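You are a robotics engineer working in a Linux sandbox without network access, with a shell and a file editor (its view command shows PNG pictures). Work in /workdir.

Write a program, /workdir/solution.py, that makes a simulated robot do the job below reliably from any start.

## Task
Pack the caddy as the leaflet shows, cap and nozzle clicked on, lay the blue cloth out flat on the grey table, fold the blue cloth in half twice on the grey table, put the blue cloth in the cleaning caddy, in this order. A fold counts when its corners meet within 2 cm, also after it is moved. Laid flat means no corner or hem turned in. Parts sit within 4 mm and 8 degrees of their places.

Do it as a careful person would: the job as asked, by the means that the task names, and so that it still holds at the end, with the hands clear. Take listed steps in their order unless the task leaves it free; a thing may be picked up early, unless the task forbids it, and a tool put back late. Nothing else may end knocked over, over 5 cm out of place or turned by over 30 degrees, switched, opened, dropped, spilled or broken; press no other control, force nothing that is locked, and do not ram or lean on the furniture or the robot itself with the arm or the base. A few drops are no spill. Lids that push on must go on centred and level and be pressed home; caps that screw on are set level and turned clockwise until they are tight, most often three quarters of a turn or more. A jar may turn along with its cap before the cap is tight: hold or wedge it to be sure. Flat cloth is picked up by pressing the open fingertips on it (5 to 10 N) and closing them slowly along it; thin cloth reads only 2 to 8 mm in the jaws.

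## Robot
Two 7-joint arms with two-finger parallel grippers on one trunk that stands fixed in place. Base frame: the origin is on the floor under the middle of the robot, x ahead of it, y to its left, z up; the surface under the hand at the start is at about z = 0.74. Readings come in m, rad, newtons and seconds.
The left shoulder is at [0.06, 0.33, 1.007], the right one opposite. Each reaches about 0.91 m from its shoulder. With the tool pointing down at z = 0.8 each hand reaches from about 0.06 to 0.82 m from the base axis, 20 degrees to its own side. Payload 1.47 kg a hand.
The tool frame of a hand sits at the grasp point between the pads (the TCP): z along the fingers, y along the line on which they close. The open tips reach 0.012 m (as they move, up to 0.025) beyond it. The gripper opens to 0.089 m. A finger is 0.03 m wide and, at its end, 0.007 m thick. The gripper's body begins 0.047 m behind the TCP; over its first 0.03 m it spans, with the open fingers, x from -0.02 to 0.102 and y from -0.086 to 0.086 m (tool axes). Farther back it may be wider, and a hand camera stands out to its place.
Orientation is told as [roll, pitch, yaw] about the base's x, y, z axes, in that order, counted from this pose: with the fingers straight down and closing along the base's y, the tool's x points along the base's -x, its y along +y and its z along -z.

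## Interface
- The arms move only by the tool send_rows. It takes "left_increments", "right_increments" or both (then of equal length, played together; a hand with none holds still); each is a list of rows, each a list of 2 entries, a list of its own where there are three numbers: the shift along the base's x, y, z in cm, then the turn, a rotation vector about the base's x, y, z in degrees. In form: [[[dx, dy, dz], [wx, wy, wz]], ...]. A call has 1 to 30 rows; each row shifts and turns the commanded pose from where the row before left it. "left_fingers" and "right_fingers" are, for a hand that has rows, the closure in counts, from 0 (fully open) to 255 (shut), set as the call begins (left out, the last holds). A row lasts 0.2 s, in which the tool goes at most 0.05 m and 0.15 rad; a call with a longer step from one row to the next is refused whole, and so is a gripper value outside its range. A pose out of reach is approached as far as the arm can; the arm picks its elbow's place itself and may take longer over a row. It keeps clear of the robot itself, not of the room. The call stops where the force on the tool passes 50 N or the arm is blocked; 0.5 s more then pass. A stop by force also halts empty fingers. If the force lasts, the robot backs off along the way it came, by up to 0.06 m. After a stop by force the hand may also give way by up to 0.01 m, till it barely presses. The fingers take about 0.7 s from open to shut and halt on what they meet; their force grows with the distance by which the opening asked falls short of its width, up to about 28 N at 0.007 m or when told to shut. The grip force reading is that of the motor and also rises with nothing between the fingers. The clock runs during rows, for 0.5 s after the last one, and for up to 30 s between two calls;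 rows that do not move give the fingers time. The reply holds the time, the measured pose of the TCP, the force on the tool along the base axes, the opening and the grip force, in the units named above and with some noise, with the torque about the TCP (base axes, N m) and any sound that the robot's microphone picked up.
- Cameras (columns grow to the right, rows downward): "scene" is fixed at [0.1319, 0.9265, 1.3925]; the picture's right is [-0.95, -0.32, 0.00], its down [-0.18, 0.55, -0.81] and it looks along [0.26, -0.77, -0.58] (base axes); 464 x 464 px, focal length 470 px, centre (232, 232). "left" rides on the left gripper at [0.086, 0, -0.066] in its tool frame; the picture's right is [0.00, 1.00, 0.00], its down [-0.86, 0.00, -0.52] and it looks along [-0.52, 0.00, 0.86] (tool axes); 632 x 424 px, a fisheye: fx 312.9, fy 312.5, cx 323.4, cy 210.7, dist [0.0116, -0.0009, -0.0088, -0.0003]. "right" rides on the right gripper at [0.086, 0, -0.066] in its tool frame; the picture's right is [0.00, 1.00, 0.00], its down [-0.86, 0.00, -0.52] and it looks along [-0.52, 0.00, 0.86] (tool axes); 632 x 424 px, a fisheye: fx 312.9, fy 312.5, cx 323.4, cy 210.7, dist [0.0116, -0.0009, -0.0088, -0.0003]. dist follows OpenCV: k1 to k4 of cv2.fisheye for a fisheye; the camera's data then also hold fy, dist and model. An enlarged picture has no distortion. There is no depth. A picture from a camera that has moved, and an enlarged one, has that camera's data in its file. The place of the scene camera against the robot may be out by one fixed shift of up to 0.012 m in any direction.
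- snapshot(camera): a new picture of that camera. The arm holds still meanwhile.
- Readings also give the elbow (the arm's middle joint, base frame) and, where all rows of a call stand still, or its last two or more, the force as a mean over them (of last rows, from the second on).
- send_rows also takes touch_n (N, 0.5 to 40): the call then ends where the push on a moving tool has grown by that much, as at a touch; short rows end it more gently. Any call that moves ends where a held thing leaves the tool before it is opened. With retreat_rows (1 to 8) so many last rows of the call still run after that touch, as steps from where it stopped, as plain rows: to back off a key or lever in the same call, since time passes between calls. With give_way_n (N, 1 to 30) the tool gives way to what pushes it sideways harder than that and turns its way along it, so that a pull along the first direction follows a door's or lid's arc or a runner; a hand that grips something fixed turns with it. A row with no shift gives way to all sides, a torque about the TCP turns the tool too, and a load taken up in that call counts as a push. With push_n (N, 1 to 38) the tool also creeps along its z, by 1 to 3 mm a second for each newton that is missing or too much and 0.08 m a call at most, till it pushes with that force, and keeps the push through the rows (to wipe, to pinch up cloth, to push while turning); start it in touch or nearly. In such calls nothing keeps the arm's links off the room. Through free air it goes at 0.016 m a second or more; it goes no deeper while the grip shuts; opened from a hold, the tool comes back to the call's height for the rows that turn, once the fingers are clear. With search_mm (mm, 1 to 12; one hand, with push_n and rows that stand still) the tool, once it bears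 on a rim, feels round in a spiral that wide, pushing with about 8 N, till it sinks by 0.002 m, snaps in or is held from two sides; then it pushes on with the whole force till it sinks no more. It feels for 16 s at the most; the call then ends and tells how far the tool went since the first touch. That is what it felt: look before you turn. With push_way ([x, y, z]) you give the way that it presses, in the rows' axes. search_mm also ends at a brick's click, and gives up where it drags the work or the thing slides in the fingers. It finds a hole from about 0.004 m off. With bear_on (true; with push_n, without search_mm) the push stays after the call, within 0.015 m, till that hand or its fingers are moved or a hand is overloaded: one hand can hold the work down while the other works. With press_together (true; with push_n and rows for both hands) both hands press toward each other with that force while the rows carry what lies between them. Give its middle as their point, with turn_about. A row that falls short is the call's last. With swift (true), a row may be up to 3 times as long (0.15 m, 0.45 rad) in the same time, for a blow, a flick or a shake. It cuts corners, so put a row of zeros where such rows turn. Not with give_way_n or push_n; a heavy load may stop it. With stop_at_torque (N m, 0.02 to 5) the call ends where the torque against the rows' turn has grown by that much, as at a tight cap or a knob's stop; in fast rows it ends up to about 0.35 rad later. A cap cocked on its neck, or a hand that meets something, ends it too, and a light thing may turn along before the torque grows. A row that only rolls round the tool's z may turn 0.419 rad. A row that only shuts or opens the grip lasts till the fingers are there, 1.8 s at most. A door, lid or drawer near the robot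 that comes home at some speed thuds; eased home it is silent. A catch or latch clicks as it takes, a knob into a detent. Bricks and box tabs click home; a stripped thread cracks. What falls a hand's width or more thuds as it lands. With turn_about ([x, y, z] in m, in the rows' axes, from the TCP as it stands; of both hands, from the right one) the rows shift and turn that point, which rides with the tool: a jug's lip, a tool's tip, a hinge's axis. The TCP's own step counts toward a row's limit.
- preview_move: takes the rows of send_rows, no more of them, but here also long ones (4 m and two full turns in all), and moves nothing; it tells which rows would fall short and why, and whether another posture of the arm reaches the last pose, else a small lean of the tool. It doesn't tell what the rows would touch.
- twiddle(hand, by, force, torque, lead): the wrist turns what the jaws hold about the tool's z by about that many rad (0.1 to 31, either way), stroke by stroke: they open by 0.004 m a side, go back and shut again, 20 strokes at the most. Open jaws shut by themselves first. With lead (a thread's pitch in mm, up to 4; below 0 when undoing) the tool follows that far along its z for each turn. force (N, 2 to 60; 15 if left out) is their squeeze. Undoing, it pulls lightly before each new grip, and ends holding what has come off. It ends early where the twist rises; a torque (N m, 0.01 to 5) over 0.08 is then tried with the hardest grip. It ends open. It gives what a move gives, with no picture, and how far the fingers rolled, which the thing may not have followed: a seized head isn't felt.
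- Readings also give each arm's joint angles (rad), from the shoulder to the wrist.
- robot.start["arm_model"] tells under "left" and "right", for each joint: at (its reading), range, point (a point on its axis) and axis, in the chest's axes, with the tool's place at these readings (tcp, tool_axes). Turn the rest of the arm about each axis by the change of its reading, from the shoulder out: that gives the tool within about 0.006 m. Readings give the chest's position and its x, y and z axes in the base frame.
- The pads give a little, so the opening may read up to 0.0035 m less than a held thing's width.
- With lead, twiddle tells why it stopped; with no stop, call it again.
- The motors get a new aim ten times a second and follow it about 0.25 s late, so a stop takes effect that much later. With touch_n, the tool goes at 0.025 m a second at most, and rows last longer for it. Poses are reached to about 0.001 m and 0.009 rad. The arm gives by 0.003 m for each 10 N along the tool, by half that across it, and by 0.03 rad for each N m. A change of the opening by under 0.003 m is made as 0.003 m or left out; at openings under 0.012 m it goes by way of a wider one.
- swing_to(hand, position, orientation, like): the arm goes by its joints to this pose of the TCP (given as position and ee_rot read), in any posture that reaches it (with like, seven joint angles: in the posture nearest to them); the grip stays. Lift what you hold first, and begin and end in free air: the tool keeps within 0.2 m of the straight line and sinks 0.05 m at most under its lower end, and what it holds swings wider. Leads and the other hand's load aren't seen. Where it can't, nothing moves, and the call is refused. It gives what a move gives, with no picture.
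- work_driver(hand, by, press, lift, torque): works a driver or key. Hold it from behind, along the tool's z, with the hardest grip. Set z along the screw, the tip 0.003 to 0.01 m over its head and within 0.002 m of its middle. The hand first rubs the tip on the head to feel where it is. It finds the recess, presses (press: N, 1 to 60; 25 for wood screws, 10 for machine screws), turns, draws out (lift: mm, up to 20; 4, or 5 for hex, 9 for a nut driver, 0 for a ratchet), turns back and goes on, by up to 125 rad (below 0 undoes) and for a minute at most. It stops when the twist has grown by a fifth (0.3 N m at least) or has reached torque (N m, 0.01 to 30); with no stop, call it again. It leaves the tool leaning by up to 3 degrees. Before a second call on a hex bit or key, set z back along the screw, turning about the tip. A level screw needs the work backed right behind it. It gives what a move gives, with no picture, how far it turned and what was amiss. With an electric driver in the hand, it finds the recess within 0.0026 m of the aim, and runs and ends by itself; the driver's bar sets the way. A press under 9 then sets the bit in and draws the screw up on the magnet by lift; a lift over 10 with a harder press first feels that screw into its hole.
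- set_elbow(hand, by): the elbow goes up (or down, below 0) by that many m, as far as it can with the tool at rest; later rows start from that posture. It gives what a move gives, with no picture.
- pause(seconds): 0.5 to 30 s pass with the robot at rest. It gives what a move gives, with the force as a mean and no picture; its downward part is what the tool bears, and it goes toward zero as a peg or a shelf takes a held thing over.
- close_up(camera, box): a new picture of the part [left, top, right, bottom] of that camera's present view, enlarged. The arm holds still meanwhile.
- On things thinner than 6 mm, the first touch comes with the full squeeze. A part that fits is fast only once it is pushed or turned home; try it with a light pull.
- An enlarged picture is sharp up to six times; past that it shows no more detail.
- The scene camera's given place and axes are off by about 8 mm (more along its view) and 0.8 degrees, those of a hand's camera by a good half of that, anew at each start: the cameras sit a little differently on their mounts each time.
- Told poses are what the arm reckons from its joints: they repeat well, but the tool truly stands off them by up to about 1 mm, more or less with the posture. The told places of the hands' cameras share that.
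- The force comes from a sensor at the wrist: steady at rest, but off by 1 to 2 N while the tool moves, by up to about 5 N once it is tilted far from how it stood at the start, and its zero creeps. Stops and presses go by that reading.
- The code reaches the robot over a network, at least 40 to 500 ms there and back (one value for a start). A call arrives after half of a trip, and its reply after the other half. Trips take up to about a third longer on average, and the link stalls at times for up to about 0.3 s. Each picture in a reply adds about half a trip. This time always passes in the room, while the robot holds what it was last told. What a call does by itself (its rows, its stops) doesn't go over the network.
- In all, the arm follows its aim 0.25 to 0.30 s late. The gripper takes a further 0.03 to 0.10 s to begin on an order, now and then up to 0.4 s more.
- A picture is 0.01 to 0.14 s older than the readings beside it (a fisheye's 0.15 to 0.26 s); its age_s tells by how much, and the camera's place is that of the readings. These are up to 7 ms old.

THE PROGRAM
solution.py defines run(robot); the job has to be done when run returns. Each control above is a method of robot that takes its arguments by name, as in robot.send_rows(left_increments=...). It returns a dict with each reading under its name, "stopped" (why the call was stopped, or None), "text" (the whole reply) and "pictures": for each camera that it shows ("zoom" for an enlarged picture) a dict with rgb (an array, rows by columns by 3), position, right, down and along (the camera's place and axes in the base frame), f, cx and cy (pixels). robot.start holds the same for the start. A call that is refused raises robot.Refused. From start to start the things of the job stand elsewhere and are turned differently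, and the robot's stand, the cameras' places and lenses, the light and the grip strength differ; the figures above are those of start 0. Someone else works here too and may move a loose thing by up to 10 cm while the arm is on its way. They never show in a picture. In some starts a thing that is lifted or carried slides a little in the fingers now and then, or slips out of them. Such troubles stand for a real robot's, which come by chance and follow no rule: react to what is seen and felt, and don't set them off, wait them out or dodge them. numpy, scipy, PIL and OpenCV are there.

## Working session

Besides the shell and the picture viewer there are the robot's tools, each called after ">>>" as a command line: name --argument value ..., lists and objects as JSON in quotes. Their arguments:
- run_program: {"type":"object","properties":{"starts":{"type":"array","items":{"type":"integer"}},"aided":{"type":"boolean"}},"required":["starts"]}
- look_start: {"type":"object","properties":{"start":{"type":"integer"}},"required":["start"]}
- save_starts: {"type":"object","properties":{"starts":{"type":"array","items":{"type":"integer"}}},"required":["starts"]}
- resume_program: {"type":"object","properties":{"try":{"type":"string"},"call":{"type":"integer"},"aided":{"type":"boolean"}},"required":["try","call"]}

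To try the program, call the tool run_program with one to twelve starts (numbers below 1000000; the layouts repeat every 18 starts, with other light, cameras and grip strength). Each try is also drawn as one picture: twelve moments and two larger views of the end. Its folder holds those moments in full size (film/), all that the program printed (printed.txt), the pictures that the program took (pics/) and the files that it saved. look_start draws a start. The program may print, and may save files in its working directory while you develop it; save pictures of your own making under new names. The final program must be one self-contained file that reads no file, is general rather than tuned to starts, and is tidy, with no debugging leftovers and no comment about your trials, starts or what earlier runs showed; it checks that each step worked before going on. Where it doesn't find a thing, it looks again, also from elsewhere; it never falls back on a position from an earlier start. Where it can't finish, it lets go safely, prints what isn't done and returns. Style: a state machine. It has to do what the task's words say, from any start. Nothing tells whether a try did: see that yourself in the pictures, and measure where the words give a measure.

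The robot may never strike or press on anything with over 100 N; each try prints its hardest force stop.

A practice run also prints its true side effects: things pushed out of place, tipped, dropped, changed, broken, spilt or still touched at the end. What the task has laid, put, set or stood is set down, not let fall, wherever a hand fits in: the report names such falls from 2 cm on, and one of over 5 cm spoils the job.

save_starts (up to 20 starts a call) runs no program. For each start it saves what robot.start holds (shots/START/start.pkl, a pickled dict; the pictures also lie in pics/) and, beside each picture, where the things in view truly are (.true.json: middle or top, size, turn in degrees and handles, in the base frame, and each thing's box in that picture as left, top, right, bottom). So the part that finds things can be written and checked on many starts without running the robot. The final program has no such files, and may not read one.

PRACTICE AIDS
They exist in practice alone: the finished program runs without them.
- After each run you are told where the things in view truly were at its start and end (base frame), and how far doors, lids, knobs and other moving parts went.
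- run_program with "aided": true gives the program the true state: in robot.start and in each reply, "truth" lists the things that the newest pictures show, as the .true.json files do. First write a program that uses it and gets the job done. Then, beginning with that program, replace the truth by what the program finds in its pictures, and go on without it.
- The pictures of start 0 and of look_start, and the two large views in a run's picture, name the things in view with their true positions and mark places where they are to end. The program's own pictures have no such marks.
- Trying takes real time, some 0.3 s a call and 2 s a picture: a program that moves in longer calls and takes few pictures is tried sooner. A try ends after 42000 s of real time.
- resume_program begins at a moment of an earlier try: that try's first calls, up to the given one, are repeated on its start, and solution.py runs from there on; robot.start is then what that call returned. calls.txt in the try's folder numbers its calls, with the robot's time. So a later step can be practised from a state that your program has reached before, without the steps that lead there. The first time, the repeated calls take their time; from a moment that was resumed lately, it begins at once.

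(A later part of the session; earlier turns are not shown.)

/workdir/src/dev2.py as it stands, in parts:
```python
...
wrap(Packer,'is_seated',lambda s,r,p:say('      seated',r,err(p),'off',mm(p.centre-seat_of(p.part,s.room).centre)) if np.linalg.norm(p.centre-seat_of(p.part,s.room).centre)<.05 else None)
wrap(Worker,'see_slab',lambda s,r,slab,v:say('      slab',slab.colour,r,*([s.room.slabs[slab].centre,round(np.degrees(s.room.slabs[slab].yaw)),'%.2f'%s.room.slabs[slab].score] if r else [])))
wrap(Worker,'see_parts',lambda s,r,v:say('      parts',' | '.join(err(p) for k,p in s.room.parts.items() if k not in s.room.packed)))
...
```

>>> run_program --starts '[123,131,135,136,137,138,139,140,141,142,143,144]' --aided true

```text
start 123: the program ran to its end; ended at 526 s after 232 calls; force stops 0; side effects: none; picture: runs/059_start123/film.png
truly, at the start (base frame, m): cleaning caddy middle [0.44, -0.427, 0.755], turned -82.0 degrees; screen spray middle [0.369, 0.281, 0.811], turned -76.0 degrees; keyboard brush middle [0.488, 0.251, 0.802], turned -96.0 degrees; air blower middle [0.643, 0.229, 0.805], turned 50.0 degrees; spray cap middle [0.438, 0.325, 0.754], turned 174.0 degrees; blower nozzle middle [0.42, 0.223, 0.764], turned -133.0 degrees; blue cloth middle [0.462, 0.008, 0.76], its own corners [[0.506, 0.095, 0.741], [0.416, 0.042, 0.741], [0.382, -0.106, 0.741], [0.585, 0.013, 0.744]], 27% lying open; grey table top [0.595, -0.085, 0.74], turned 90.0 degrees; cleaning caddy top [0.404, -0.432, 0.745], turned -82.0 degrees; parts board middle [0.488, 0.251, 0.753], turned -96.0 degrees
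truly, at the end (base frame, m): cleaning caddy middle [0.432, -0.426, 0.755], turned -84.0 degrees; screen spray middle [0.541, -0.329, 0.798], turned -138.0 degrees; keyboard brush middle [0.549, -0.413, 0.802], turned -143.0 degrees; air blower middle [0.559, -0.498, 0.792], turned 37.0 degrees; spray cap middle [0.541, -0.329, 0.843], turned 72.0 degrees; blower nozzle middle [0.559, -0.498, 0.853], turned 36.0 degrees; blue cloth middle [0.38, -0.433, 0.749], its own corners [[0.303, -0.345, 0.748], [0.296, -0.345, 0.755], [0.301, -0.347, 0.756], [0.305, -0.348, 0.746]], 27% lying open; grey table top [0.595, -0.085, 0.74], turned 90.0 degrees; cleaning caddy top [0.396, -0.43, 0.745], turned -84.0 degrees; blue plug middle [0.482, -0.879, 0.746], turned 0.0 degrees
truly, parts that move: cardboard file low outer wall turns from 90 (shut) to 0 (open) degrees: 0 at the start, 0 to 0 on the way, 0 at the end; cardboard file low wall top turns from 90 (shut) to 0 (open) degrees: -0 at the start, -0 to -0 on the way, -0 at the end; cardboard file low inner wall turns from 90 (shut) to 0 (open) degrees: -0 at the start, -0 to -0 on the way, -0 at the end
5 packed 5 done t=526 open 0.27 top 28 SPREAD xy 9 3d 13 [[2, 1, 2], [-5, 1, 9], [

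start 131: the program ran to its end; ended at 493 s after 215 calls; force stops 0; side effects: none; picture: runs/059_start131/film.png
truly, at the start (base frame, m): cleaning caddy middle [0.417, -0.348, 0.755], turned 25.0 degrees; screen spray middle [0.561, 0.254, 0.758], turned -175.0 degrees; keyboard brush middle [0.393, 0.349, 0.802], turned -86.0 degrees; air blower middle [0.533, 0.464, 0.766], turned -2.0 degrees; spray cap middle [0.336, 0.379, 0.773], turned 66.0 degrees; blower nozzle middle [0.205, 0.307, 0.746], turned -29.0 degrees; blue cloth middle [0.45, 0.09, 0.759], its own corners [[0.491, 0.197, 0.741], [0.421, 0.1, 0.741], [0.368, -0.042, 0.741], [0.555, 0.11, 0.742]], 26% lying open; grey table top [0.595, 0.015, 0.74], turned 90.0 degrees; cleaning caddy top [0.432, -0.381, 0.745], turned 25.0 degrees; parts board middle [0.393, 0.349, 0.753], turned -86.0 degrees
truly, at the end (base frame, m): cleaning caddy middle [0.419, -0.347, 0.755], turned 24.0 degrees; screen spray middle [0.293, -0.275, 0.798], turned 102.0 degrees; keyboard brush middle [0.37, -0.24, 0.802], turned -116.0 degrees; air blower middle [0.448, -0.205, 0.792], turned 136.0 degrees; spray cap middle [0.293, -0.275, 0.843], turned 18.0 degrees; blower nozzle middle [0.454, -0.145, 0.746], turned -106.0 degrees; blue cloth middle [0.429, -0.391, 0.749], its own corners [[0.546, -0.42, 0.749], [0.548, -0.412, 0.756], [0.546, -0.409, 0.758], [0.538, -0.421, 0.748]], 27% lying open; grey table top [0.595, 0.015, 0.74], turned 90.0 degrees; cleaning caddy top [0.434, -0.38, 0.745], turned 24.0 degrees; blue plug middle [0.482, -0.779, 0.746], turned 0.0 degrees; blue plug middle [0.534, -0.787, 0.746], turned 0.0 degrees; parts board middle [0.393, 0.349, 0.753],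 turned -86.0 degrees
truly, parts that move: cardboard file low outer wall turns from 90 (shut) to 0 (open) degrees: 0 at the start, 0 to 0 on the way, 0 at the end; cardboard file low wall top turns from 90 (shut) to 0 (open) degrees: -0 at the start, -0 to -0 on the way, -0 at the end; cardboard file low inner wall turns from 90 (shut) to 0 (open) degrees: -0 at the start, -0 to -0 on the way, -0 at the end
RIGID LIMIT nozzle
4 packed 5 done t=493 open 0.27 top 20 SPREAD xy 14 3d 17 [[2, -5, 1], [4, 4, 8],

start 135: the program ran to its end; ended at 476 s after 210 calls; force stops 0; side effects: none; picture: runs/059_start135/film.png
truly, at the start (base frame, m): cleaning caddy middle [0.485, -0.423, 0.755], turned 75.0 degrees; screen spray middle [0.331, 0.294, 0.811], turned 116.0 degrees; keyboard brush middle [0.458, 0.334, 0.802], turned -73.0 degrees; air blower middle [0.541, 0.243, 0.766], turned 60.0 degrees; spray cap middle [0.413, 0.25, 0.754], turned -163.0 degrees; blower nozzle middle [0.553, 0.426, 0.754], turned 178.0 degrees; blue cloth middle [0.418, 0.067, 0.762], its own corners [[0.452, 0.168, 0.741], [0.358, 0.083, 0.741], [0.358, -0.044, 0.741], [0.514, 0.126, 0.742]], 25% lying open; grey table top [0.595, -0.035, 0.74], turned 90.0 degrees; cleaning caddy top [0.52, -0.432, 0.745], turned 75.0 degrees; parts board middle [0.458, 0.334, 0.753], turned -73.0 degrees; teal t-shirt middle [0.813, -0.436, 0.776], its own corners (two of the hem, then the upper outer ends) [[0.734, -0.44, 0.745], [0.806, -0.432, 0.745], [0.862, -0.534, 0.745], [0.758, -0.359, 0.745]], the middle of its top edge [0.897, -0.459, 0.749], 20% lying open; returns basket middle [0.81, -0.445, 0.76], turned -90.0 degrees; caddy leaflet middle [0.868,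 -0.049, 0.873], turned -92.0 degrees
truly, at the end (base frame, m): cleaning caddy middle [0.487, -0.423, 0.755], turned 75.0 degrees; screen spray middle [0.35, -0.474, 0.798], turned 24.0 degrees; keyboard brush middle [0.373, -0.392, 0.802], turned -88.0 degrees; air blower middle [0.396, -0.31, 0.792], turned 58.0 degrees; spray cap middle [0.35, -0.474, 0.843], turned -80.0 degrees; blower nozzle middle [0.397, -0.311, 0.854], turned 109.0 degrees; blue cloth middle [0.533, -0.443, 0.749], its own corners [[0.634, -0.383, 0.749], [0.636, -0.389, 0.754], [0.635, -0.39, 0.757], [0.634, -0.38, 0.746]], 27% lying open; grey table top [0.595, -0.035, 0.74], turned 90.0 degrees; cleaning caddy top [0.522, -0.433, 0.745], turned 75.0 degrees; blue plug middle [0.482, -0.83, 0.746], turned 0.0 degrees
truly, parts that move: cardboard file first side turns from 90 (shut) to 0 (open) degrees: -0 at the start, -0 to -0 on the way, -0 at the end; cardboard file low outer wall turns from 90 (shut) to 0 (open) degrees: 0 at the start, 0 to 0 on the way, 0 at the end; cardboard file second side turns from 90 (shut) to 0 (open) degrees: -0 at the start, -0 to -0 on the way, -0 at the end; cardboard file second side low ear turns from 90 (shut) to 0 (open) degrees: 0 at the start, 0 to 0 on the way, 0 at the end
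5 packed 5 done t=476 open 0.27 top 23 SPREAD xy 10 3d 14 [[-1, 2, 3], [1, -4, 8],

start 136: the program ran to its end; ended at 72 s after 36 calls; force stops 0; side effects: cc spray is still touched; picture: runs/059_start136/film.png
truly, at the start (base frame, m): cleaning caddy middle [0.448, -0.497, 0.755], turned 4.0 degrees; screen spray middle [0.3, 0.389, 0.758], turned -108.0 degrees; keyboard brush middle [0.518, 0.302, 0.802], turned -108.0 degrees; air blower middle [0.626, 0.145, 0.766], turned 155.0 degrees; spray cap middle [0.469, 0.416, 0.755], turned 111.0 degrees; blower nozzle middle [0.536, 0.235, 0.746], turned 39.0 degrees; blue cloth middle [0.441, 0.042, 0.761], its own corners [[0.474, 0.15, 0.741], [0.4, 0.071, 0.741], [0.377, -0.086, 0.741], [0.559, 0.046, 0.745]], 24% lying open; grey table top [0.595, -0.085, 0.74], turned 90.0 degrees; cleaning caddy top [0.45, -0.533, 0.745], turned 4.0 degrees; parts board middle [0.518, 0.302, 0.753], turned -108.0 degrees
truly, at the end (base frame, m): cleaning caddy middle [0.448, -0.497, 0.755], turned 4.0 degrees; screen spray middle [0.352, -0.411, 0.981], turned 123.0 degrees; keyboard brush middle [0.518, 0.302, 0.802], turned -108.0 degrees; air blower middle [0.626, 0.145, 0.766], turned 155.0 degrees; spray cap middle [0.469, 0.416, 0.755], turned 111.0 degrees; blower nozzle middle [0.536, 0.235, 0.746], turned 39.0 degrees; blue cloth middle [0.441, 0.042, 0.761], its own corners [[0.474, 0.15, 0.741], [0.4, 0.071, 0.741], [0.377, -0.086, 0.741], [0.559, 0.046, 0.745]], 24% lying open; grey table top [0.595, -0.085, 0.74], turned 90.0 degrees; cleaning caddy top [0.45, -0.533, 0.745], turned 4.0 degrees; blue plug middle [0.482, -0.879, 0.746], turned 0.0 degrees
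 hidden) or self.confirm_slab(CADDY, view, hidden)
            ~~~~~~~~~~~~~^^^^^^^^^^^^^^^^^^^^^
  File "solution.py", line 2843, in g
    r=f(self,*a,**k); after(self,r,*a,**k); return r
                      ~~~~~^^^^^^^^^^^^^^^
TypeError: <lambda>() takes 4 positional arguments but 5 were given

start 137: the program ran to its end; ended at 589 s after 233 calls; force stops 0; side effects: none; picture: runs/059_start137/film.png
truly, at the start (base frame, m): cleaning caddy middle [0.45, -0.466, 0.755], turned -26.0 degrees; screen spray middle [0.576, 0.209, 0.758], turned 9.0 degrees; keyboard brush middle [0.425, 0.297, 0.802], turned -81.0 degrees; air blower middle [0.523, 0.431, 0.766], turned 2.0 degrees; spray cap middle [0.256, 0.221, 0.754], turned -57.0 degrees; blower nozzle middle [0.334, 0.277, 0.764], turned 93.0 degrees; blue cloth middle [0.369, -0.01, 0.761], its own corners [[0.395, 0.085, 0.741], [0.307, 0.003, 0.741], [0.332, -0.136, 0.741], [0.456, 0.043, 0.741]], 25% lying open; grey table top [0.595, -0.085, 0.74], turned 90.0 degrees; cleaning caddy top [0.434, -0.498, 0.745], turned -26.0 degrees; parts board middle [0.425, 0.297, 0.753], turned -81.0 degrees
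truly, at the end (base frame, m): cleaning caddy middle [0.45, -0.465, 0.755], turned -27.0 degrees; screen spray middle [0.427, -0.322, 0.798], turned 43.0 degrees; keyboard brush middle [0.504, -0.359, 0.802], turned -111.0 degrees; air blower middle [0.58, -0.397, 0.792], turned -61.0 degrees; spray cap middle [0.427, -0.322, 0.843], turned -94.0 degrees; blower nozzle middle [0.58, -0.397, 0.853], turned -93.0 degrees; blue cloth middle [0.436, -0.508, 0.749], its own corners [[0.472, -0.623, 0.747], [0.476, -0.62, 0.753], [0.478, -0.614, 0.761], [0.475, -0.617, 0.746]], 27% lying open; grey table top [0.595, -0.085, 0.74], turned 90.0 degrees; cleaning caddy top [0.434, -0.497, 0.745], turned -27.0 degrees; blue plug middle [0.482, -0.879, 0.746], turned 0.0 degrees
truly, parts that move: cardboard file low outer wall turns from 90 (shut) to 0 (open) degrees: 0 at the start, 0 to 0 on the way, 0 at the end; cardboard file low wall top turns from 90 (shut) to 0 (open) degrees: -0 at the start, -0 to -0 on the way, -0 at the end; cardboard file low inner wall turns from 90 (shut) to 0 (open) degrees: -0 at the start, -0 to -0 on the way, -0 at the end
5 packed 5 done t=588 open 0.27 top 22 SPREAD xy 10 3d 17 [[-3, -5, 1], [1, -2, 7]

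start 138: the program ran to its end; ended at 552 s after 247 calls; force stops 0; side effects: none; picture: runs/059_start138/film.png
truly, at the start (base frame, m): cleaning caddy middle [0.446, -0.427, 0.755], turned 46.0 degrees; screen spray middle [0.567, 0.428, 0.759], turned 169.0 degrees; keyboard brush middle [0.512, 0.303, 0.802], turned -100.0 degrees; air blower middle [0.731, 0.195, 0.766], turned 20.0 degrees; spray cap middle [0.648, 0.318, 0.773], turned -69.0 degrees; blower nozzle middle [0.424, 0.266, 0.746], turned -140.0 degrees; blue cloth middle [0.493, -0.031, 0.763], its own corners [[0.51, 0.071, 0.741], [0.452, -0.034, 0.741], [0.469, -0.177, 0.741], [0.566, 0.043, 0.747]], 26% lying open; grey table top [0.595, -0.085, 0.74], turned 90.0 degrees; cleaning caddy top [0.472, -0.452, 0.745], turned 46.0 degrees; parts board middle [0.512, 0.303, 0.753], turned -100.0 degrees
truly, at the end (base frame, m): cleaning caddy middle [0.446, -0.427, 0.755], turned 46.0 degrees; screen spray middle [0.303, -0.408, 0.798], turned -41.0 degrees; keyboard brush middle [0.36, -0.346, 0.802], turned -145.0 degrees; air blower middle [0.419, -0.284, 0.792], turned -81.0 degrees; spray cap middle [0.303, -0.408, 0.843], turned -106.0 degrees; blower nozzle middle [0.424, 0.266, 0.746], turned -140.0 degrees; blue cloth middle [0.446, -0.466, 0.76], its own corners [[0.588, -0.462, 0.756], [0.572, -0.47, 0.772], [0.366, -0.445, 0.776], [0.578, -0.451, 0.756]], 29% lying open; grey table top [0.595, -0.085, 0.74], turned 90.0 degrees; cleaning caddy top [0.472, -0.452, 0.745], turned 46.0 degrees; parts board middle [0.517, 0.326, 0.753], turned -102.0 degrees
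truly, parts that move: cardboard file low inner wall turns from 90 (shut) to 0 (open) degrees: -0 at the start, -0 to -0 on the way, -0 at the end; cardboard file low wall top turns from 90 (shut) to 0 (open) degrees: -0 at the start, -0 to -0 on the way, -0 at the end; cardboard file low outer wall turns from 90 (shut) to 0 (open) degrees: 0 at the start, 0 to 0 on the way, 0 at the end; cardboard file first side low ear turns from 90 (shut) to 0 (open) degrees: 0 at the start, 0 to 0 on the way, 0 at the end
RIGID LIMIT nozzle
GIVEUP the cloth doesn't lie within the caddy's tray
4 packed 4 done t=552 open 0.29 top 58 C [[588, -462, 16], [572, -470, 32], [366,

start 139: the program ran to its end; ended at 81 s after 39 calls; force stops 0; side effects: cc spray is still touched; picture: runs/059_start139/film.png
truly, at the start (base frame, m): cleaning caddy middle [0.453, -0.347, 0.755], turned 119.0 degrees; screen spray middle [0.361, 0.147, 0.759], turned 4.0 degrees; keyboard brush middle [0.382, 0.275, 0.802], turned -84.0 degrees; air blower middle [0.533, 0.298, 0.805], turned -96.0 degrees; spray cap middle [0.455, 0.306, 0.773], turned -95.0 degrees; blower nozzle middle [0.348, 0.271, 0.764], turned 99.0 degrees; blue cloth middle [0.391, -0.057, 0.763], its own corners [[0.403, 0.054, 0.741], [0.338, -0.037, 0.741], [0.352, -0.171, 0.741], [0.481, 0.006, 0.741]], 23% lying open; grey table top [0.595, -0.085, 0.74], turned 90.0 degrees; cleaning caddy top [0.484, -0.329, 0.745], turned 119.0 degrees; parts board middle [0.382, 0.275, 0.753], turned -84.0 degrees
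truly, at the end (base frame, m): cleaning caddy middle [0.453, -0.347, 0.755], turned 119.0 degrees; screen spray middle [0.331, -0.346, 1.084], turned 97.0 degrees; keyboard brush middle [0.382, 0.275, 0.802], turned -84.0 degrees; air blower middle [0.533, 0.298, 0.805], turned -96.0 degrees; spray cap middle [0.455, 0.306, 0.773], turned -95.0 degrees; blower nozzle middle [0.348, 0.271, 0.764], turned 99.0 degrees; blue cloth middle [0.391, -0.057, 0.763], its own corners [[0.403, 0.054, 0.741], [0.338, -0.037, 0.741], [0.352, -0.171, 0.741], [0.481, 0.006, 0.741]], 23% lying open; grey table top [0.595, -0.085, 0.74], turned 90.0 degrees; cleaning caddy top [0.484, -0.329, 0.745], turned 119.0 degrees
 hidden) or self.confirm_slab(CADDY, view, hidden)
            ~~~~~~~~~~~~~^^^^^^^^^^^^^^^^^^^^^
  File "solution.py", line 2843, in g
    r=f(self,*a,**k); after(self,r,*a,**k); return r
                      ~~~~~^^^^^^^^^^^^^^^
TypeError: <lambda>() takes 4 positional arguments but 5 were given

start 140: the program ran to its end; ended at 602 s after 285 calls; force stops 0; side effects: none; picture: runs/059_start140/film.png
truly, at the start (base frame, m): cleaning caddy middle [0.457, -0.304, 0.755], turned 121.0 degrees; screen spray middle [0.438, 0.257, 0.758], turned 174.0 degrees; keyboard brush middle [0.421, 0.372, 0.802], turned -98.0 degrees; air blower middle [0.562, 0.317, 0.805], turned -147.0 degrees; spray cap middle [0.478, 0.438, 0.754], turned 126.0 degrees; blower nozzle middle [0.553, 0.422, 0.746], turned 152.0 degrees; blue cloth middle [0.391, 0.142, 0.757], its own corners [[0.431, 0.231, 0.741], [0.339, 0.173, 0.741], [0.301, 0.052, 0.741], [0.519, 0.174, 0.744]], 29% lying open; grey table top [0.595, 0.015, 0.74], turned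 90.0 degrees; cleaning caddy top [0.488, -0.286, 0.745], turned 121.0 degrees; parts board middle [0.421, 0.372, 0.753], turned -98.0 degrees
truly, at the end (base frame, m): cleaning caddy middle [0.458, -0.303, 0.755], turned 120.0 degrees; screen spray middle [0.399, -0.436, 0.798], turned 174.0 degrees; keyboard brush middle [0.356, -0.362, 0.802], turned -144.0 degrees; air blower middle [0.313, -0.289, 0.792], turned 163.0 degrees; spray cap middle [0.399, -0.436, 0.843], turned 128.0 degrees; blower nozzle middle [0.313, -0.291, 0.853], turned -57.0 degrees; blue cloth middle [0.575, 0.112, 0.754], its own corners [[0.479, 0.102, 0.741], [0.594, -0.066, 0.761], [0.586, -0.047, 0.757], [0.54, 0.126, 0.741]], 31% lying open; grey table top [0.595, 0.015, 0.74], turned 90.0 degrees; cleaning caddy top [0.489, -0.285, 0.745], turned 120.0 degrees; parts board middle [0.422, 0.372, 0.753], turned -98.0 degrees; caddy leaflet middle [0.856, 0.045, 0.873], turned -94.0 degrees
truly, parts that move: cardboard file low inner wall turns from 90 (shut) to 0 (open) degrees: -0 at the start, -0 to -0 on the way, -0 at the end
GIVEUP dev limit
5 packed 1 done t=595 open 0.31 top 57 MISS 65 21 [61 24  0] [-8 19 -4]

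start 141: the program ran to its end; ended at 54 s after 26 calls; force stops 0; side effects: cc spray is still touched; picture: runs/059_start141/film.png
truly, at the start (base frame, m): cleaning caddy middle [0.44, -0.427, 0.755], turned -82.0 degrees; screen spray middle [0.369, 0.281, 0.811], turned -76.0 degrees; keyboard brush middle [0.488, 0.251, 0.802], turned -96.0 degrees; air blower middle [0.643, 0.229, 0.805], turned 50.0 degrees; spray cap middle [0.438, 0.325, 0.754], turned 174.0 degrees; blower nozzle middle [0.42, 0.223, 0.764], turned -133.0 degrees; blue cloth middle [0.462, 0.008, 0.76], its own corners [[0.506, 0.095, 0.741], [0.416, 0.042, 0.741], [0.382, -0.106, 0.741], [0.585, 0.013, 0.744]], 27% lying open; grey table top [0.595, -0.085, 0.74], turned 90.0 degrees; cleaning caddy top [0.404, -0.432, 0.745], turned -82.0 degrees; parts board middle [0.488, 0.251, 0.753], turned -96.0 degrees
truly, at the end (base frame, m): cleaning caddy middle [0.44, -0.427, 0.755], turned -82.0 degrees; screen spray middle [0.323, -0.427, 1.077], turned -147.0 degrees; keyboard brush middle [0.488, 0.251, 0.802], turned -96.0 degrees; air blower middle [0.643, 0.229, 0.805], turned 50.0 degrees; spray cap middle [0.438, 0.325, 0.754], turned 174.0 degrees; blower nozzle middle [0.419, 0.225, 0.764], turned 171.0 degrees; blue cloth middle [0.462, 0.008, 0.76], its own corners [[0.506, 0.095, 0.741], [0.416, 0.042, 0.741], [0.382, -0.106, 0.741], [0.585, 0.013, 0.744]], 27% lying open; grey table top [0.595, -0.085, 0.74], turned 90.0 degrees; cleaning caddy top [0.404, -0.432, 0.745], turned -82.0 degrees
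 hidden) or self.confirm_slab(CADDY, view, hidden)
            ~~~~~~~~~~~~~^^^^^^^^^^^^^^^^^^^^^
  File "solution.py", line 2843, in g
    r=f(self,*a,**k); after(self,r,*a,**k); return r
                      ~~~~~^^^^^^^^^^^^^^^
TypeError: <lambda>() takes 4 positional arguments but 5 were given

start 142: the program ran to its end; ended at 501 s after 245 calls; force stops 0; side effects: none; picture: runs/059_start142/film.png
truly, at the start (base frame, m): cleaning caddy middle [0.447, -0.447, 0.755], turned 39.0 degrees; screen spray middle [0.449, 0.298, 0.811], turned -95.0 degrees; keyboard brush middle [0.387, 0.304, 0.802], turned -95.0 degrees; air blower middle [0.243, 0.428, 0.766], turned -8.0 degrees; spray cap middle [0.255, 0.278, 0.773], turned 152.0 degrees; blower nozzle middle [0.344, 0.345, 0.764], turned 89.0 degrees; blue cloth middle [0.454, -0.088, 0.761], its own corners [[0.472, 0.016, 0.741], [0.422, -0.083, 0.741], [0.406, -0.22, 0.741], [0.557, -0.029, 0.742]], 27% lying open; grey table top [0.595, -0.085, 0.74], turned 90.0 degrees; cleaning caddy top [0.469, -0.475, 0.745], turned 39.0 degrees; parts board middle [0.387, 0.304, 0.753], turned -95.0 degrees
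truly, at the end (base frame, m): cleaning caddy middle [0.447, -0.447, 0.755], turned 39.0 degrees; screen spray middle [0.307, -0.408, 0.798], turned -64.0 degrees; keyboard brush middle [0.374, -0.355, 0.802], turned -125.0 degrees; air blower middle [0.44, -0.302, 0.792], turned 116.0 degrees; spray cap middle [0.307, -0.408, 0.843], turned 76.0 degrees; blower nozzle middle [0.44, -0.302, 0.853], turned 12.0 degrees; blue cloth middle [0.479, -0.485, 0.749], its own corners [[0.599, -0.491, 0.749], [0.597, -0.494, 0.756], [0.595, -0.49, 0.759], [0.598, -0.492, 0.746]], 26% lying open; grey table top [0.595, -0.085, 0.74], turned 90.0 degrees; cleaning caddy top [0.469, -0.476, 0.745], turned 39.0 degrees; blue plug middle [0.482, -0.879, 0.746], turned 0.0 degrees
5 packed 5 done t=501 open 0.26 top 23 SPREAD xy 4 3d 13 [[2, 1, 3], [0, -2, 10],

start 143: the program ran to its end; ended at 537 s after 231 calls; force stops 0; side effects: none; picture: runs/059_start143/film.png
truly, at the start (base frame, m): cleaning caddy middle [0.434, -0.47, 0.755], turned 94.0 degrees; screen spray middle [0.387, 0.134, 0.758], turned -3.0 degrees; keyboard brush middle [0.375, 0.266, 0.802], turned -92.0 degrees; air blower middle [0.486, 0.373, 0.766], turned 166.0 degrees; spray cap middle [0.472, 0.245, 0.773], turned 160.0 degrees; blower nozzle middle [0.396, 0.301, 0.764], turned -120.0 degrees; blue cloth middle [0.444, -0.077, 0.762], its own corners [[0.463, 0.032, 0.741], [0.378, -0.064, 0.741], [0.397, -0.206, 0.741], [0.536, -0.008, 0.742]], 27% lying open; grey table top [0.595, -0.085, 0.74], turned 90.0 degrees; cleaning caddy top [0.47, -0.467, 0.745], turned 94.0 degrees; parts board middle [0.375, 0.266, 0.753], turned -92.0 degrees; teal t-shirt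 middle [0.813, -0.485, 0.776], its own corners (two of the hem, then the upper outer ends) [[0.734, -0.49, 0.745], [0.806, -0.482, 0.745], [0.863, -0.584, 0.745], [0.758, -0.409, 0.745]], the middle of its top edge [0.897, -0.508, 0.749], 20% lying open; returns basket middle [0.81, -0.495, 0.76], turned -90.0 degrees
truly, at the end (base frame, m): cleaning caddy middle [0.432, -0.471, 0.755], turned 93.0 degrees; screen spray middle [0.32, -0.563, 0.798], turned -105.0 degrees; keyboard brush middle [0.315, -0.478, 0.802], turned -17.0 degrees; air blower middle [0.31, -0.392, 0.792], turned -62.0 degrees; spray cap middle [0.32, -0.563, 0.843], turned 25.0 degrees; blower nozzle middle [0.312, -0.392, 0.854], turned -149.0 degrees; blue cloth middle [0.487, -0.47, 0.748], its own corners [[0.56, -0.562, 0.748], [0.56, -0.562, 0.758], [0.565, -0.557, 0.756], [0.562, -0.56, 0.746]], 26% lying open; grey table top [0.595, -0.085, 0.74], turned 90.0 degrees; cleaning caddy top [0.468, -0.469, 0.745], turned 93.0 degrees; blue plug middle [0.482, -0.879, 0.746], turned 0.0 degrees
5 packed 5 done t=537 open 0.26 top 21 SPREAD xy 7 3d 12 [[-2, -2, 2], [-2, -2, 12

start 144: the program ran to its end; ended at 447 s after 207 calls; force stops 0; side effects: none; picture: runs/059_start144/film.png
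truly, at the start (base frame, m): cleaning caddy middle [0.472, -0.429, 0.755], turned 90.0 degrees; screen spray middle [0.522, 0.172, 0.758], turned -156.0 degrees; keyboard brush middle [0.402, 0.252, 0.802], turned -66.0 degrees; air blower middle [0.544, 0.315, 0.805], turned 124.0 degrees; spray cap middle [0.347, 0.208, 0.773], turned 173.0 degrees; blower nozzle middle [0.436, 0.308, 0.764], turned -93.0 degrees; blue cloth middle [0.446, -0.007, 0.761], its own corners [[0.474, 0.104, 0.741], [0.386, -0.002, 0.741], [0.39, -0.12, 0.741], [0.54, 0.032, 0.744]], 24% lying open; grey table top [0.595, -0.085, 0.74], turned 90.0 degrees; cleaning caddy top [0.508, -0.429, 0.745], turned 90.0 degrees; parts board middle [0.402, 0.252, 0.753], turned -66.0 degrees; caddy leaflet middle [0.837, -0.078, 0.873], turned -96.0 degrees
truly, at the end (base frame, m): cleaning caddy middle [0.473, -0.429, 0.755], turned 90.0 degrees; screen spray middle [0.353, -0.514, 0.798], turned 179.0 degrees; keyboard brush middle [0.354, -0.428, 0.802], turned -50.0 degrees; air blower middle [0.356, -0.344, 0.792], turned 78.0 degrees; spray cap middle [0.353, -0.514, 0.843], turned 124.0 degrees; blower nozzle middle [0.356, -0.344, 0.853], turned 44.0 degrees; blue cloth middle [0.521, -0.433, 0.749], its own corners [[0.594, -0.528, 0.746], [0.587, -0.526, 0.756], [0.588, -0.528, 0.761], [0.596, -0.521, 0.746]], 26% lying open; grey table top [0.595, -0.085, 0.74], turned 90.0 degrees; cleaning caddy top [0.509, -0.429, 0.745], turned 90.0 degrees; blue plug middle [0.482, -0.879, 0.746], turned 0.0 degrees
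truly, parts that move: cardboard file low inner wall turns from 90 (shut) to 0 (open) degrees: -0 at the start, -0 to -0 on the way, -0 at the end
5 packed 5 done t=447 open 0.26 top 25 SPREAD xy 10 3d 18 [[3, -2, 0], [-4, 0, 10]
```

```bash
cd /workdir; sed -i "s/wrap(Worker,'see_slab',lambda s,r,slab,v:/wrap(Worker,'see_slab',lambda s,r,slab,v,*a:/" src/dev2.py; grep -n "nozzle" runs/059_start131/log.txt | cut -c1-260 | head -70
```

```text
6:      parts nozzle s0.65 [0.5255 0.4126 0.7459] t100.0 ERR[320.5 105.6  -0.1] T100 | brush s0.53 [0.3911 0.35   0.802 ] t0.0 ERR[-1.9  1.   0. ] T0 | blower s0.86 [0.5348 0.4656 0.766 ] t82.6 ERR[ 1.8  1.6 -0. ] T83 | spray s0.74 [0.5618 0.2537 0.7583] t90.0
7:      parts nozzle s0.44 [0.5305 0.4098 0.7459] t100.0 ERR[325.5 102.8  -0.1] T100 | brush s0.48 [0.3921 0.3492 0.802 ] t0.0 ERR[-0.9  0.2  0. ] T0 | blower s0.86 [0.5337 0.464  0.766 ] t82.6 ERR[ 0.7 -0.  -0. ] T83 | spray s0.80 [0.559  0.2557 0.7583] t90.0
31:      parts nozzle s0.48 [0.5301 0.4103 0.7459] t100.0 ERR[325.1 103.3  -0.1] T100 | brush s0.48 [0.3924 0.349  0.802 ] t0.0 ERR[-0.6  0.   0. ] T0 | blower s0.86 [0.5344 0.4667 0.766 ] t82.6 ERR[ 1.4  2.7 -0. ] T83 | cap s0.86 [0.3317 0.3831 0.755 ] t0.0 E
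49:      parts nozzle s0.52 [0.3603 0.393  0.7459] t100.0 ERR[155.3  86.   -0.1] T100 | blower s0.87 [0.5322 0.4639 0.766 ] t82.6 ERR[-0.8 -0.1 -0. ] T83 | cap s0.85 [0.3282 0.375  0.755 ] t0.0 ERR[ -7.8  -4.  -18. ] T0
68:      parts nozzle s0.47 [0.3568 0.3933 0.7459] t100.0 ERR[151.8  86.3  -0.1] T100 | cap s0.90 [0.3361 0.3764 0.755 ] t0.0 ERR[  0.1  -2.6 -18. ] T0
92:#86 t=191.5 real=264 FIND_PART nozzle | l [ 0.3218 -0.2417  0.9121] gap 88.8
94:      parts nozzle s0.47 [0.3568 0.3933 0.7459] t100.0 ERR[151.8  86.3  -0.1] T100
95:#88 t=198.0 real=271 REACH_FOR_PART nozzle | l [0.3003 0.4698 1.0584] gap 88.8
98:#91 t=203.3 real=283 FIND_PART nozzle | l [0.4946 0.1361 0.89  ] gap 88.8
100:      parts nozzle s0.40 [0.4803 0.135  0.7459] t100.0 ERR[ 275.3 -172.    -0.1] T100
101:#93 t=210.3 real=289 REACH_FOR_PART nozzle | l [0.5404 0.2003 1.0588] gap 88.8
104:#96 t=214.2 real=299 FIND_PART nozzle | l [0.4645 0.1437 0.8883] gap 88.8
106:      parts nozzle s0.39 [0.4788 0.1369 0.7459] t100.0 ERR[ 273.8 -170.1   -0.1] T100
108:      parts nozzle s0.57 [0.2068 0.3047 0.7459] t100.0 ERR[ 1.8 -2.3 -0.1] T100
109:#100 t=223.7 real=307 REACH_FOR_PART nozzle | l [ 0.3002 -0.0003  1.0588] gap 88.8
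111:      see nozzle s0.81 [0.2053 0.3073 0.7459] t100.0 ERR[ 0.3  0.3 -0.1] T100
113:#102 t=231.4 real=315 GRASP_PART nozzle | l [0.2205 0.3576 0.8076] gap 88.8
114:#105 t=237.7 real=320 CARRY_PART nozzle | l [0.2063 0.3083 0.7684] gap 14.7
116:#109 t=248.5 real=340 AIM_PART nozzle | l [ 0.4789 -0.1468  0.925 ] gap 14.7
117:      held nominal nozzle s1.00 [ 0.4678 -0.1662  0.9275] t0.4 ERR[-0.2  0.8  0.5] T1 | fit nozzle s0.22 [ 0.4677 -0.1662  0.9277] t0.4 ERR[-0.3  0.8  0.7] T1 d_tool [-0.2 -0.  -0.1] dang 0.0
118:#110 t=248.5 real=341 SEAT_PART nozzle | l [ 0.4789 -0.1468  0.925 ] gap 14.7
128:#119 t=279.7 real=421 CHECK_SEAT nozzle | l [ 0.4695 -0.1457  0.8926] gap 34.8
129:#121 t=281.1 real=423 NOTE_PACKED nozzle | l [ 0.4696 -0.1457  0.8924] gap 88.8
130:#121 t=281.1 real=423 PRESS_HOME nozzle | l [ 0.4696 -0.1457  0.8924] gap 88.8
131:#129 t=301.9 real=443 FIND_BASE nozzle | l [0.2497 0.6398 1.0189] gap 88.8
133:#131 t=304.3 real=448 FIND_PART nozzle | l [0.2497 0.6398 1.0189] gap 88.8
135:      parts nozzle s0.62 [ 0.4571 -0.145   0.7459] t100.0 ERR[ 3.1  0.  -0.1] T100
136:#133 t=307.4 real=453 REACH_FOR_PART nozzle | l [0.2496 0.6399 1.0189] gap 88.8
138:      see nozzle s1.00 [ 0.4533 -0.145   0.746 ] t100.0 ERR[-0.7 -0.  -0. ] T100
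140:#135 t=312.1 real=460 MAKE_ROOM nozzle | l [0.2497 0.6398 1.0189] gap 88.8
141:#135 t=312.1 real=460 FIND_PART nozzle | l [0.2497 0.6398 1.0189] gap 88.8
143:      parts nozzle s0.71 [ 0.4569 -0.1449  0.7459] t100.0 ERR[ 2.9  0.1 -0.1] T100
144:#137 t=316.1 real=466 REACH_FOR_PART nozzle | l [0.2497 0.6398 1.0189] gap 88.8
145:GIVEUP dev limit {'reach the spray': 1, 'pick up the spray': 1, 'carry the spray': 1, 'seat the spray': 1, 'find the brush': 1, 'reach the brush': 1, 'pick up the brush': 1, 'carry the brush': 1, 'seat the brush': 1, 'find the blower': 1, 'reach the blower
```

```bash
cd /workdir && awk '/FIND_PART nozzle/{f=1} f' runs/059_start138/log.txt | cut -c1-240 | head -130
```

```text
#99 t=223.0 real=305 FIND_PART nozzle | l [ 0.3264 -0.3647  0.9102] gap 88.6
      slab wood True [0.5118 0.3036 0.758 ] 80 0.90
      parts nozzle s0.75 [0.4233 0.2706 0.7639] t100.0 ERR[-0.7  4.6 17.9] T100
#101 t=229.4 real=312 REACH_FOR_PART nozzle | l [0.3799 0.3305 1.0581] gap 88.6
      plan left g-100/12 1.42: az345 ln0 c0.00 o34 > az300 ln0 c0.00 o34 @0.33,-0.05
      see None
#104 t=233.7 real=322 FIND_PART nozzle | l [0.4346 0.2678 0.8505] gap 88.6
      slab wood True [0.5117 0.304  0.758 ] 80 0.88
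      parts nozzle s0.75 [0.4239 0.2707 0.7639] t100.0 ERR[-0.1  4.7 17.9] T100
#106 t=237.9 real=326 REACH_FOR_PART nozzle | l [0.3795 0.3299 1.0598] gap 88.6
      plan left g100/12 2.00: az167 ln0 c0.43 o34 > az209 ln0 c0.00 o34 @0.41,0.17
      see None
#110 t=247.6 real=337 FIND_PART nozzle | l [0.4298 0.2461 0.8483] gap 88.6
      slab wood True [0.5115 0.304  0.758 ] 80 0.88
      parts nozzle s0.75 [0.4231 0.2681 0.7459] t100.0 ERR[-0.9  2.1 -0.1] T100
#112 t=255.6 real=343 REACH_FOR_PART nozzle | l [0.3803 0.3302 1.0597] gap 88.6
      plan NO PLAN
      see nozzle s0.96 [0.4227 0.2654 0.7459] t100.0 ERR[-1.3 -0.6 -0.1] T100
      plan NO PLAN
#114 t=259.0 real=348 MAKE_ROOM nozzle | l [0.4048 0.2679 0.8883] gap 88.6
#118 t=268.4 real=358 FIND_PART nozzle | l [0.4676 0.2454 0.8313] gap 0.0
      slab wood True [0.5163 0.3261 0.758 ] 78 1.00
      parts nozzle s0.52 [0.4252 0.2669 0.7459] t100.0 ERR[ 1.2  0.9 -0.1] T100
#120 t=270.8 real=362 REACH_FOR_PART nozzle | l [0.3807 0.3305 1.0595] gap 88.9
      plan NO PLAN
      see None
#123 t=275.7 real=371 FIND_PART nozzle | l [0.4917 0.0205 0.889 ] gap 88.9
      slab tan True [ 0.446  -0.4266  0.769 ] 47 0.68
      parts nozzle s0.61 [0.4227 0.2635 0.7459] t100.0 ERR[-1.3 -2.5 -0.1] T100
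      slab tan False
      parts nozzle s0.61 [0.4261 0.2636 0.7459] t100.0 ERR[ 2.1 -2.4 -0.1] T100
#128 t=293.9 real=392 REACH_FOR_PART nozzle | l [0.2504 0.6396 1.0191] gap 88.9
GIVEUP dev limit {'reach the spray': 1, 'pick up the spray': 1, 'carry the spray': 1, 'seat the spray': 1, 'find the brush': 1, 'reach the brush': 1, 'pick up the brush': 1, 'carry the brush': 1, 'seat the brush': 1, 'find the blower': 1, '
#128 t=294 real=392 AFTER_PACKING gaps 88.9 88.9 apart 842 open 0.26 top 78 C [[510, 71, 1], [452, -34, 1], [469, -177, 1], [566, 43, 7]]
#128 t=294 real=392 FIND_CORNERS gaps 88.9 88.9 apart 842 open 0.26 top 78 C [[510, 71, 1], [452, -34, 1], [469, -177, 1], [566, 43, 7]]
      slab tan True [ 0.4454 -0.4269  0.769 ] 46 0.87
      slab wood True [0.5151 0.3252 0.758 ] 78 0.88
      choose take_hem [('r', 'C2[ 0 -1] s0.85', ''), ('l', '-- s0.62', 'P')] out 0 [460   0] #133 top 0.39/1 -- C2; 0.38/1 -- C2; 0.38/1 -- C2;
#133 t=303 real=410 TAKE_HEM gaps 88.9 88.9 apart 299 open 0.26 top 78 C [[510, 71, 1], [452, -34, 1], [469, -177, 1], [566, 43, 7]]
      holds [('r', 88.9, 1.0468)]
      pinch right C2[1 0] s0.78 #135
      holds [('r', 2.5, 0.7659)]
      holds [('r', 2.5, 0.7904)]
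      holds [('l', 88.9, 1.0456)]
      pinch left -- s0.10 #141
      holds [('l', 2.5, 0.766)]
#144 t=326 real=488 HANG_CLOTH gaps 2.5 2.5 apart 177 open 0.28 top 67 C [[525, 55, 1], [445, -33, 1], [427, -173, 26], [599, 21, 6]]
   #146 send_rows STOP stopped in row 1 (left hand): the force on the tool changed by as much as was asked; the commanded pose now li
#146 t=332 real=527 DRAW_OUT gaps 2.5 2.5 apart 246 open 0.08 top 372 C [[254, 180, 27], [222, -114, 42], [227, -140, 356], [290, 137, 358]]
#148 t=339 real=562 CHECK_FLAT gaps 50.4 50.4 apart 242 open 0.92 top 25 C [[281, 182, 1], [291, -165, 1], [638, -169, 1], [578, 162, 5]]
      slab tan True [ 0.4454 -0.4269  0.769 ] 46 1.00
      quad len [355 359 353 300] dents [ 9  6  3 16] tips [25 14  7  4] ['--', 'C0[-8 10]', 'C1[-8 -2]', 'C2[-2 -3]'] #151
#151 t=344 real=569 FIND_CORNERS gaps 88.6 88.6 apart 398 open 0.92 top 25 C [[281, 182, 1], [291, -165, 1], [638, -169, 1], [578, 162, 5]]
      slab tan True [ 0.4454 -0.4272  0.769 ] 46 0.84
      slab wood True [0.5166 0.3249 0.758 ] 258 1.00
      choose take_hem [('l', 'C3[-1  0] s0.50', ''), ('r', 'C2[-3  0] s0.80', '')] out 0 [460   0] #156 top 1.39/1 C3 C2; 1.21/-1 C0 C1; 0.65/1 C2 C1;
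#156 t=348 real=582 TAKE_HEM gaps 88.6 88.6 apart 299 open 0.92 top 25 C [[281, 182, 1], [291, -165, 1], [638, -169, 1], [578, 162, 5]]
      holds [('l', 88.6, 1.0462)]
      holds [('r', 88.6, 1.046)]
      pinch left C3[-2  2] s0.31 #158
      pinch right C2[0 1] s0.49 #159
      holds [('l', 2.9, 0.7677)]
      holds [('r', 2.5, 0.7658)]
#162 t=364 real=616 HANG_CLOTH gaps 2.9 2.5 apart 291 open 0.88 top 21 C [[289, 175, 1], [318, -171, 1], [625, -169, 1], [594, 160, 5]]
   #164 send_rows STOP stopped in row 1 (left hand): the force on the tool changed by as much as was asked; the commanded pose now li
#164 t=369 real=655 DRAW_OUT gaps 2.9 2.5 apart 295 open 0.08 top 369 C [[236, 212, 51], [236, -129, 41], [226, -166, 352], [247, 150, 339]]
#166 t=376 real=690 CHECK_FLAT gaps 50.0 49.7 apart 291 open 0.96 top 16 C [[309, 199, 1], [312, -153, 1], [657, -168, 1], [655, 164, 1]]
      slab tan True [ 0.4456 -0.4269  0.769 ] 46 1.00
      quad len [338 352 354 351] dents [18  5  1  8] tips [21  3  7  6] ['C3[-10  18]', 'C0[-2 -1]', 'C1[-7  0]', 'C2[ 2 -1]'] #169
#169 t=380 real=696 FIND_CORNERS gaps 88.9 88.9 apart 434 open 0.96 top 16 C [[309, 199, 1], [312, -153, 1], [657, -168, 1], [655, 164, 1]]
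      slab tan True [ 0.4451 -0.4271  0.769 ] 46 0.78
      slab wood True [0.5167 0.3247 0.758 ] 258 1.00
      choose take_hem [('l', 'C0[-1 -1] s0.78', ''), ('r', 'C1[-1 -1] s0.29', '')] out -180 [470   0] #174 top 1.20/-1 C0 C1; 0.77/1 C3 C2; 0.55/1 C2 C1;
#174 t=385 real=709 TAKE_HEM gaps 88.9 88.9 apart 300 open 0.96 top 16 C [[309, 199, 1], [312, -153, 1], [657, -168, 1], [655, 164, 1]]
      holds [('l', 88.9, 1.0457)]
      holds [('r', 88.9, 1.0472)]
      pinch left C0[-1  0] s0.45 #176
      pinch right C1[-1  0] s-0.10 #177
      holds [('l', 2.5, 0.766)]
      holds [('r', 2.5, 0.7658)]
#180 t=400 real=731 HANG_CLOTH gaps 2.5 2.5 apart 311 open 0.93 top 18 C [[326, 196, 2], [328, -149, 2], [644, -166, 1], [639, 178, 1]]
   #182 send_rows STOP stopped in row 1 (left hand): the force on the tool changed by as much as was asked; the commanded pose now li
#182 t=406 real=770 BRUSH_OUT gaps 2.5 2.5 apart 322 open 0.07 top 371 C [[708, 177, 356], [710, -180, 356], [719, -188, 34], [722, 161, 35]]
#184 t=415 real=824 DRAW_OUT gaps 2.5 2.5 apart 318 open 0.08 top 373 C [[710, 176, 357], [710, -177, 358], [710, -188, 36], [715, 163, 35]]
#186 t=421 real=865 CHECK_FLAT gaps 50.4 50.0 apart 318 open 1.00 top 7 C [[285, 170, 1], [266, -181, 1], [619, -210, 1], [637, 143, 4]]
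      slab tan True [ 0.4458 -0.427   0.769 ] 46 1.00
      quad len [350 356 353 355] dents [4 1 3 2] tips [5 2 4 2] ['C3[-3  3]', 'C0[-1  0]', 'C1[-1 -4]', 'C2[-1  1]'] #189
#189 t=426 real=872 FIRST_FOLD gaps 88.6 88.9 apart 434 open 1.00 top 7 C [[285, 170, 1], [266, -181, 1], [619, -210, 1], [637, 143, 4]]
      strip [0.4699 0.0295 0.74  ] turn 75
      holds [('l', 88.6, 1.1382)]
      holds [('r', 88.9, 1.0592)]
      pinch left C0[0 1] s0.35 #191
      pinch right C1[0 0] s-0.54 #192
      holds [('l', 2.5, 0.766)]
      holds [('r', 2.5, 0.7661)]
#196 t=444 real=942 LAY_HALF gaps 2.5 2.5 apart 315 open 0.10 top 373 C [[261, -71, 357], [599, -163, 357], [609, -151, 34], [261, -99, 35]]
      holds [('l', 2.5, 0.8453), ('r', 2.5, 0.844)]
      square C3[1 0] s0.61 blunt 0 96 C [[312, 106, 82], [649, 16, 81], [628, -106, 2], [290, -18, 1]] #199
      square C2[-2  2] s0.92 blunt 0 96 C [[312, 106, 82], [649, 16, 81], [628, -106, 2], [290, -18, 1]] #200
#200 t=450 real=993 CLOSE_FIRST_FOLD gaps 2.5 2.5 apart 314 open 0.56 top 96 C [[312, 106, 82], [649, 16, 81], [628, -106, 2], [290, -18, 1]]
#202 t=454 real=1017 CHECK_FIRST_FOLD gaps 50.0 50.0 apart 314 open 0.52 top 8 MISS 5 3 [ 5  0 -1] [ 1 -2 -2]
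      slab tan True [ 0.4456 -0.4269  0.769 ] 46 1.00
      quad len [178 357 175 359] dents [1 1 1 2] tips [4 3 2 3] ['--', 'C0[-3  0]', 'C1[-1  0]', '--'] #205
#205 t=461 real=1028 SECOND_FOLD gaps 88.9 88.9 apart 456 open 0.52 top 8 MISS 5 3 [ 5  0 -1] [ 1 -2 -2]
      holds [('l', 5.8, 0.7664), ('r', 7.2, 0.7667)]
#212 t=477 real=1086 CLOSE_SECOND_FOLD gaps 5.8 7.2 apart 125 open 0.47 top 22 MISS 4 7 [ 4  0 -1] [ 1  5 -5]
      square C0[-1  1] s0.61 blunt 1 92 MISS 5 8 [ 5  1 -1] [ 1  6 -6] #214
#217 t=485 real=1146 CHECK_SECOND_FOLD gaps 29.5 29.9 apart 247 open 0.25 top 24 SPREAD xy 24 3d 25 [[2, -6, 2], [1, -3, 6], [-7, 15, 7], [6, -6, 0]] at [282 -25 741]
      slab tan True [ 0.4456 -0.4271  0.769 ] 46 1.00
      quad len [177 176 177 182] dents [1 9 1 2] tips [ 3  1 12  3] ['--', '--', 'C1[-12  -3]', '--'] #220
#220 t=491 real=1154 PUSH_TO_EDGE gaps 88.9 88.9 apart 475 open 0.25 top 24 SPREAD xy 24 3d 25 [[2, -6, 2], [1, -3, 6], [-7, 15, 7], [6, -6, 0]] at [282 -25 741]
      overhang [217 -25] expected [205 -22] tip [ 0 -6  0] C [[223, -21, 743], [222, -17, 747], [215, 1, 748], [228, -20, 741]] #226
      overhang [179 -33] expected [181 -20] tip [  0 -10   0] C [[187, -16, 742], [185, -12, 747], [179, 6, 749], [191, -15, 741]] #228
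#228 t=509 real=1192 TAKE_FOLDED gaps 88.9 80.6 apart 161 open 0.25 top 28 SPREAD xy 24 3d 25 [[2, -7, 1], [-1, -3, 6], [-7, 15, 8], [6, -6, 0]] at [186  -9 741]
      holds [('r', 2.9, 0.8376)]
#236 t=522 real=1262 HOIST_FOLDED gaps 88.9 2.9 apart 166 open 0.22 top 103 SPREAD xy 30 3d 38 [[-2, -6, 17], [-4, -4, 21], [-4, 18, 23], [11, -9, 0]] at [230  11 821]
#238 t=529 real=1293 STOW_FOLDED gaps 88.9 2.9 apart 358 open 0.10 top 413 SPREAD xy 28 3d 30 [[-1, -6, 21], [0, -3, 24], [2, 18, 4], [-1, -10, 0]] at [ 315   12 1130]
      stow way 1 own [ 1. -1.] cam 91 ease 0.30
      holds [('r', 2.9, 1.1499)]
      confirm True 0.85 [ 0.4458 -0.4269  0.769 ] [0.446, -0.427, 0.755]
#243 t=545 real=1378 CHECK_STOWED gaps 88.9 34.9 apart 831 open 0.29 top 58 C [[588, -462, 16], [572, -470, 32], [366, -445, 36], [578, -451, 16]]
      change_posture right [ 0.4134 -0.4518  1.0193] [-0.398 -0.606 -0.002  2.538  0.173  0.897 -0.489]
GIVEUP the cloth doesn't lie within the caddy's tray
```

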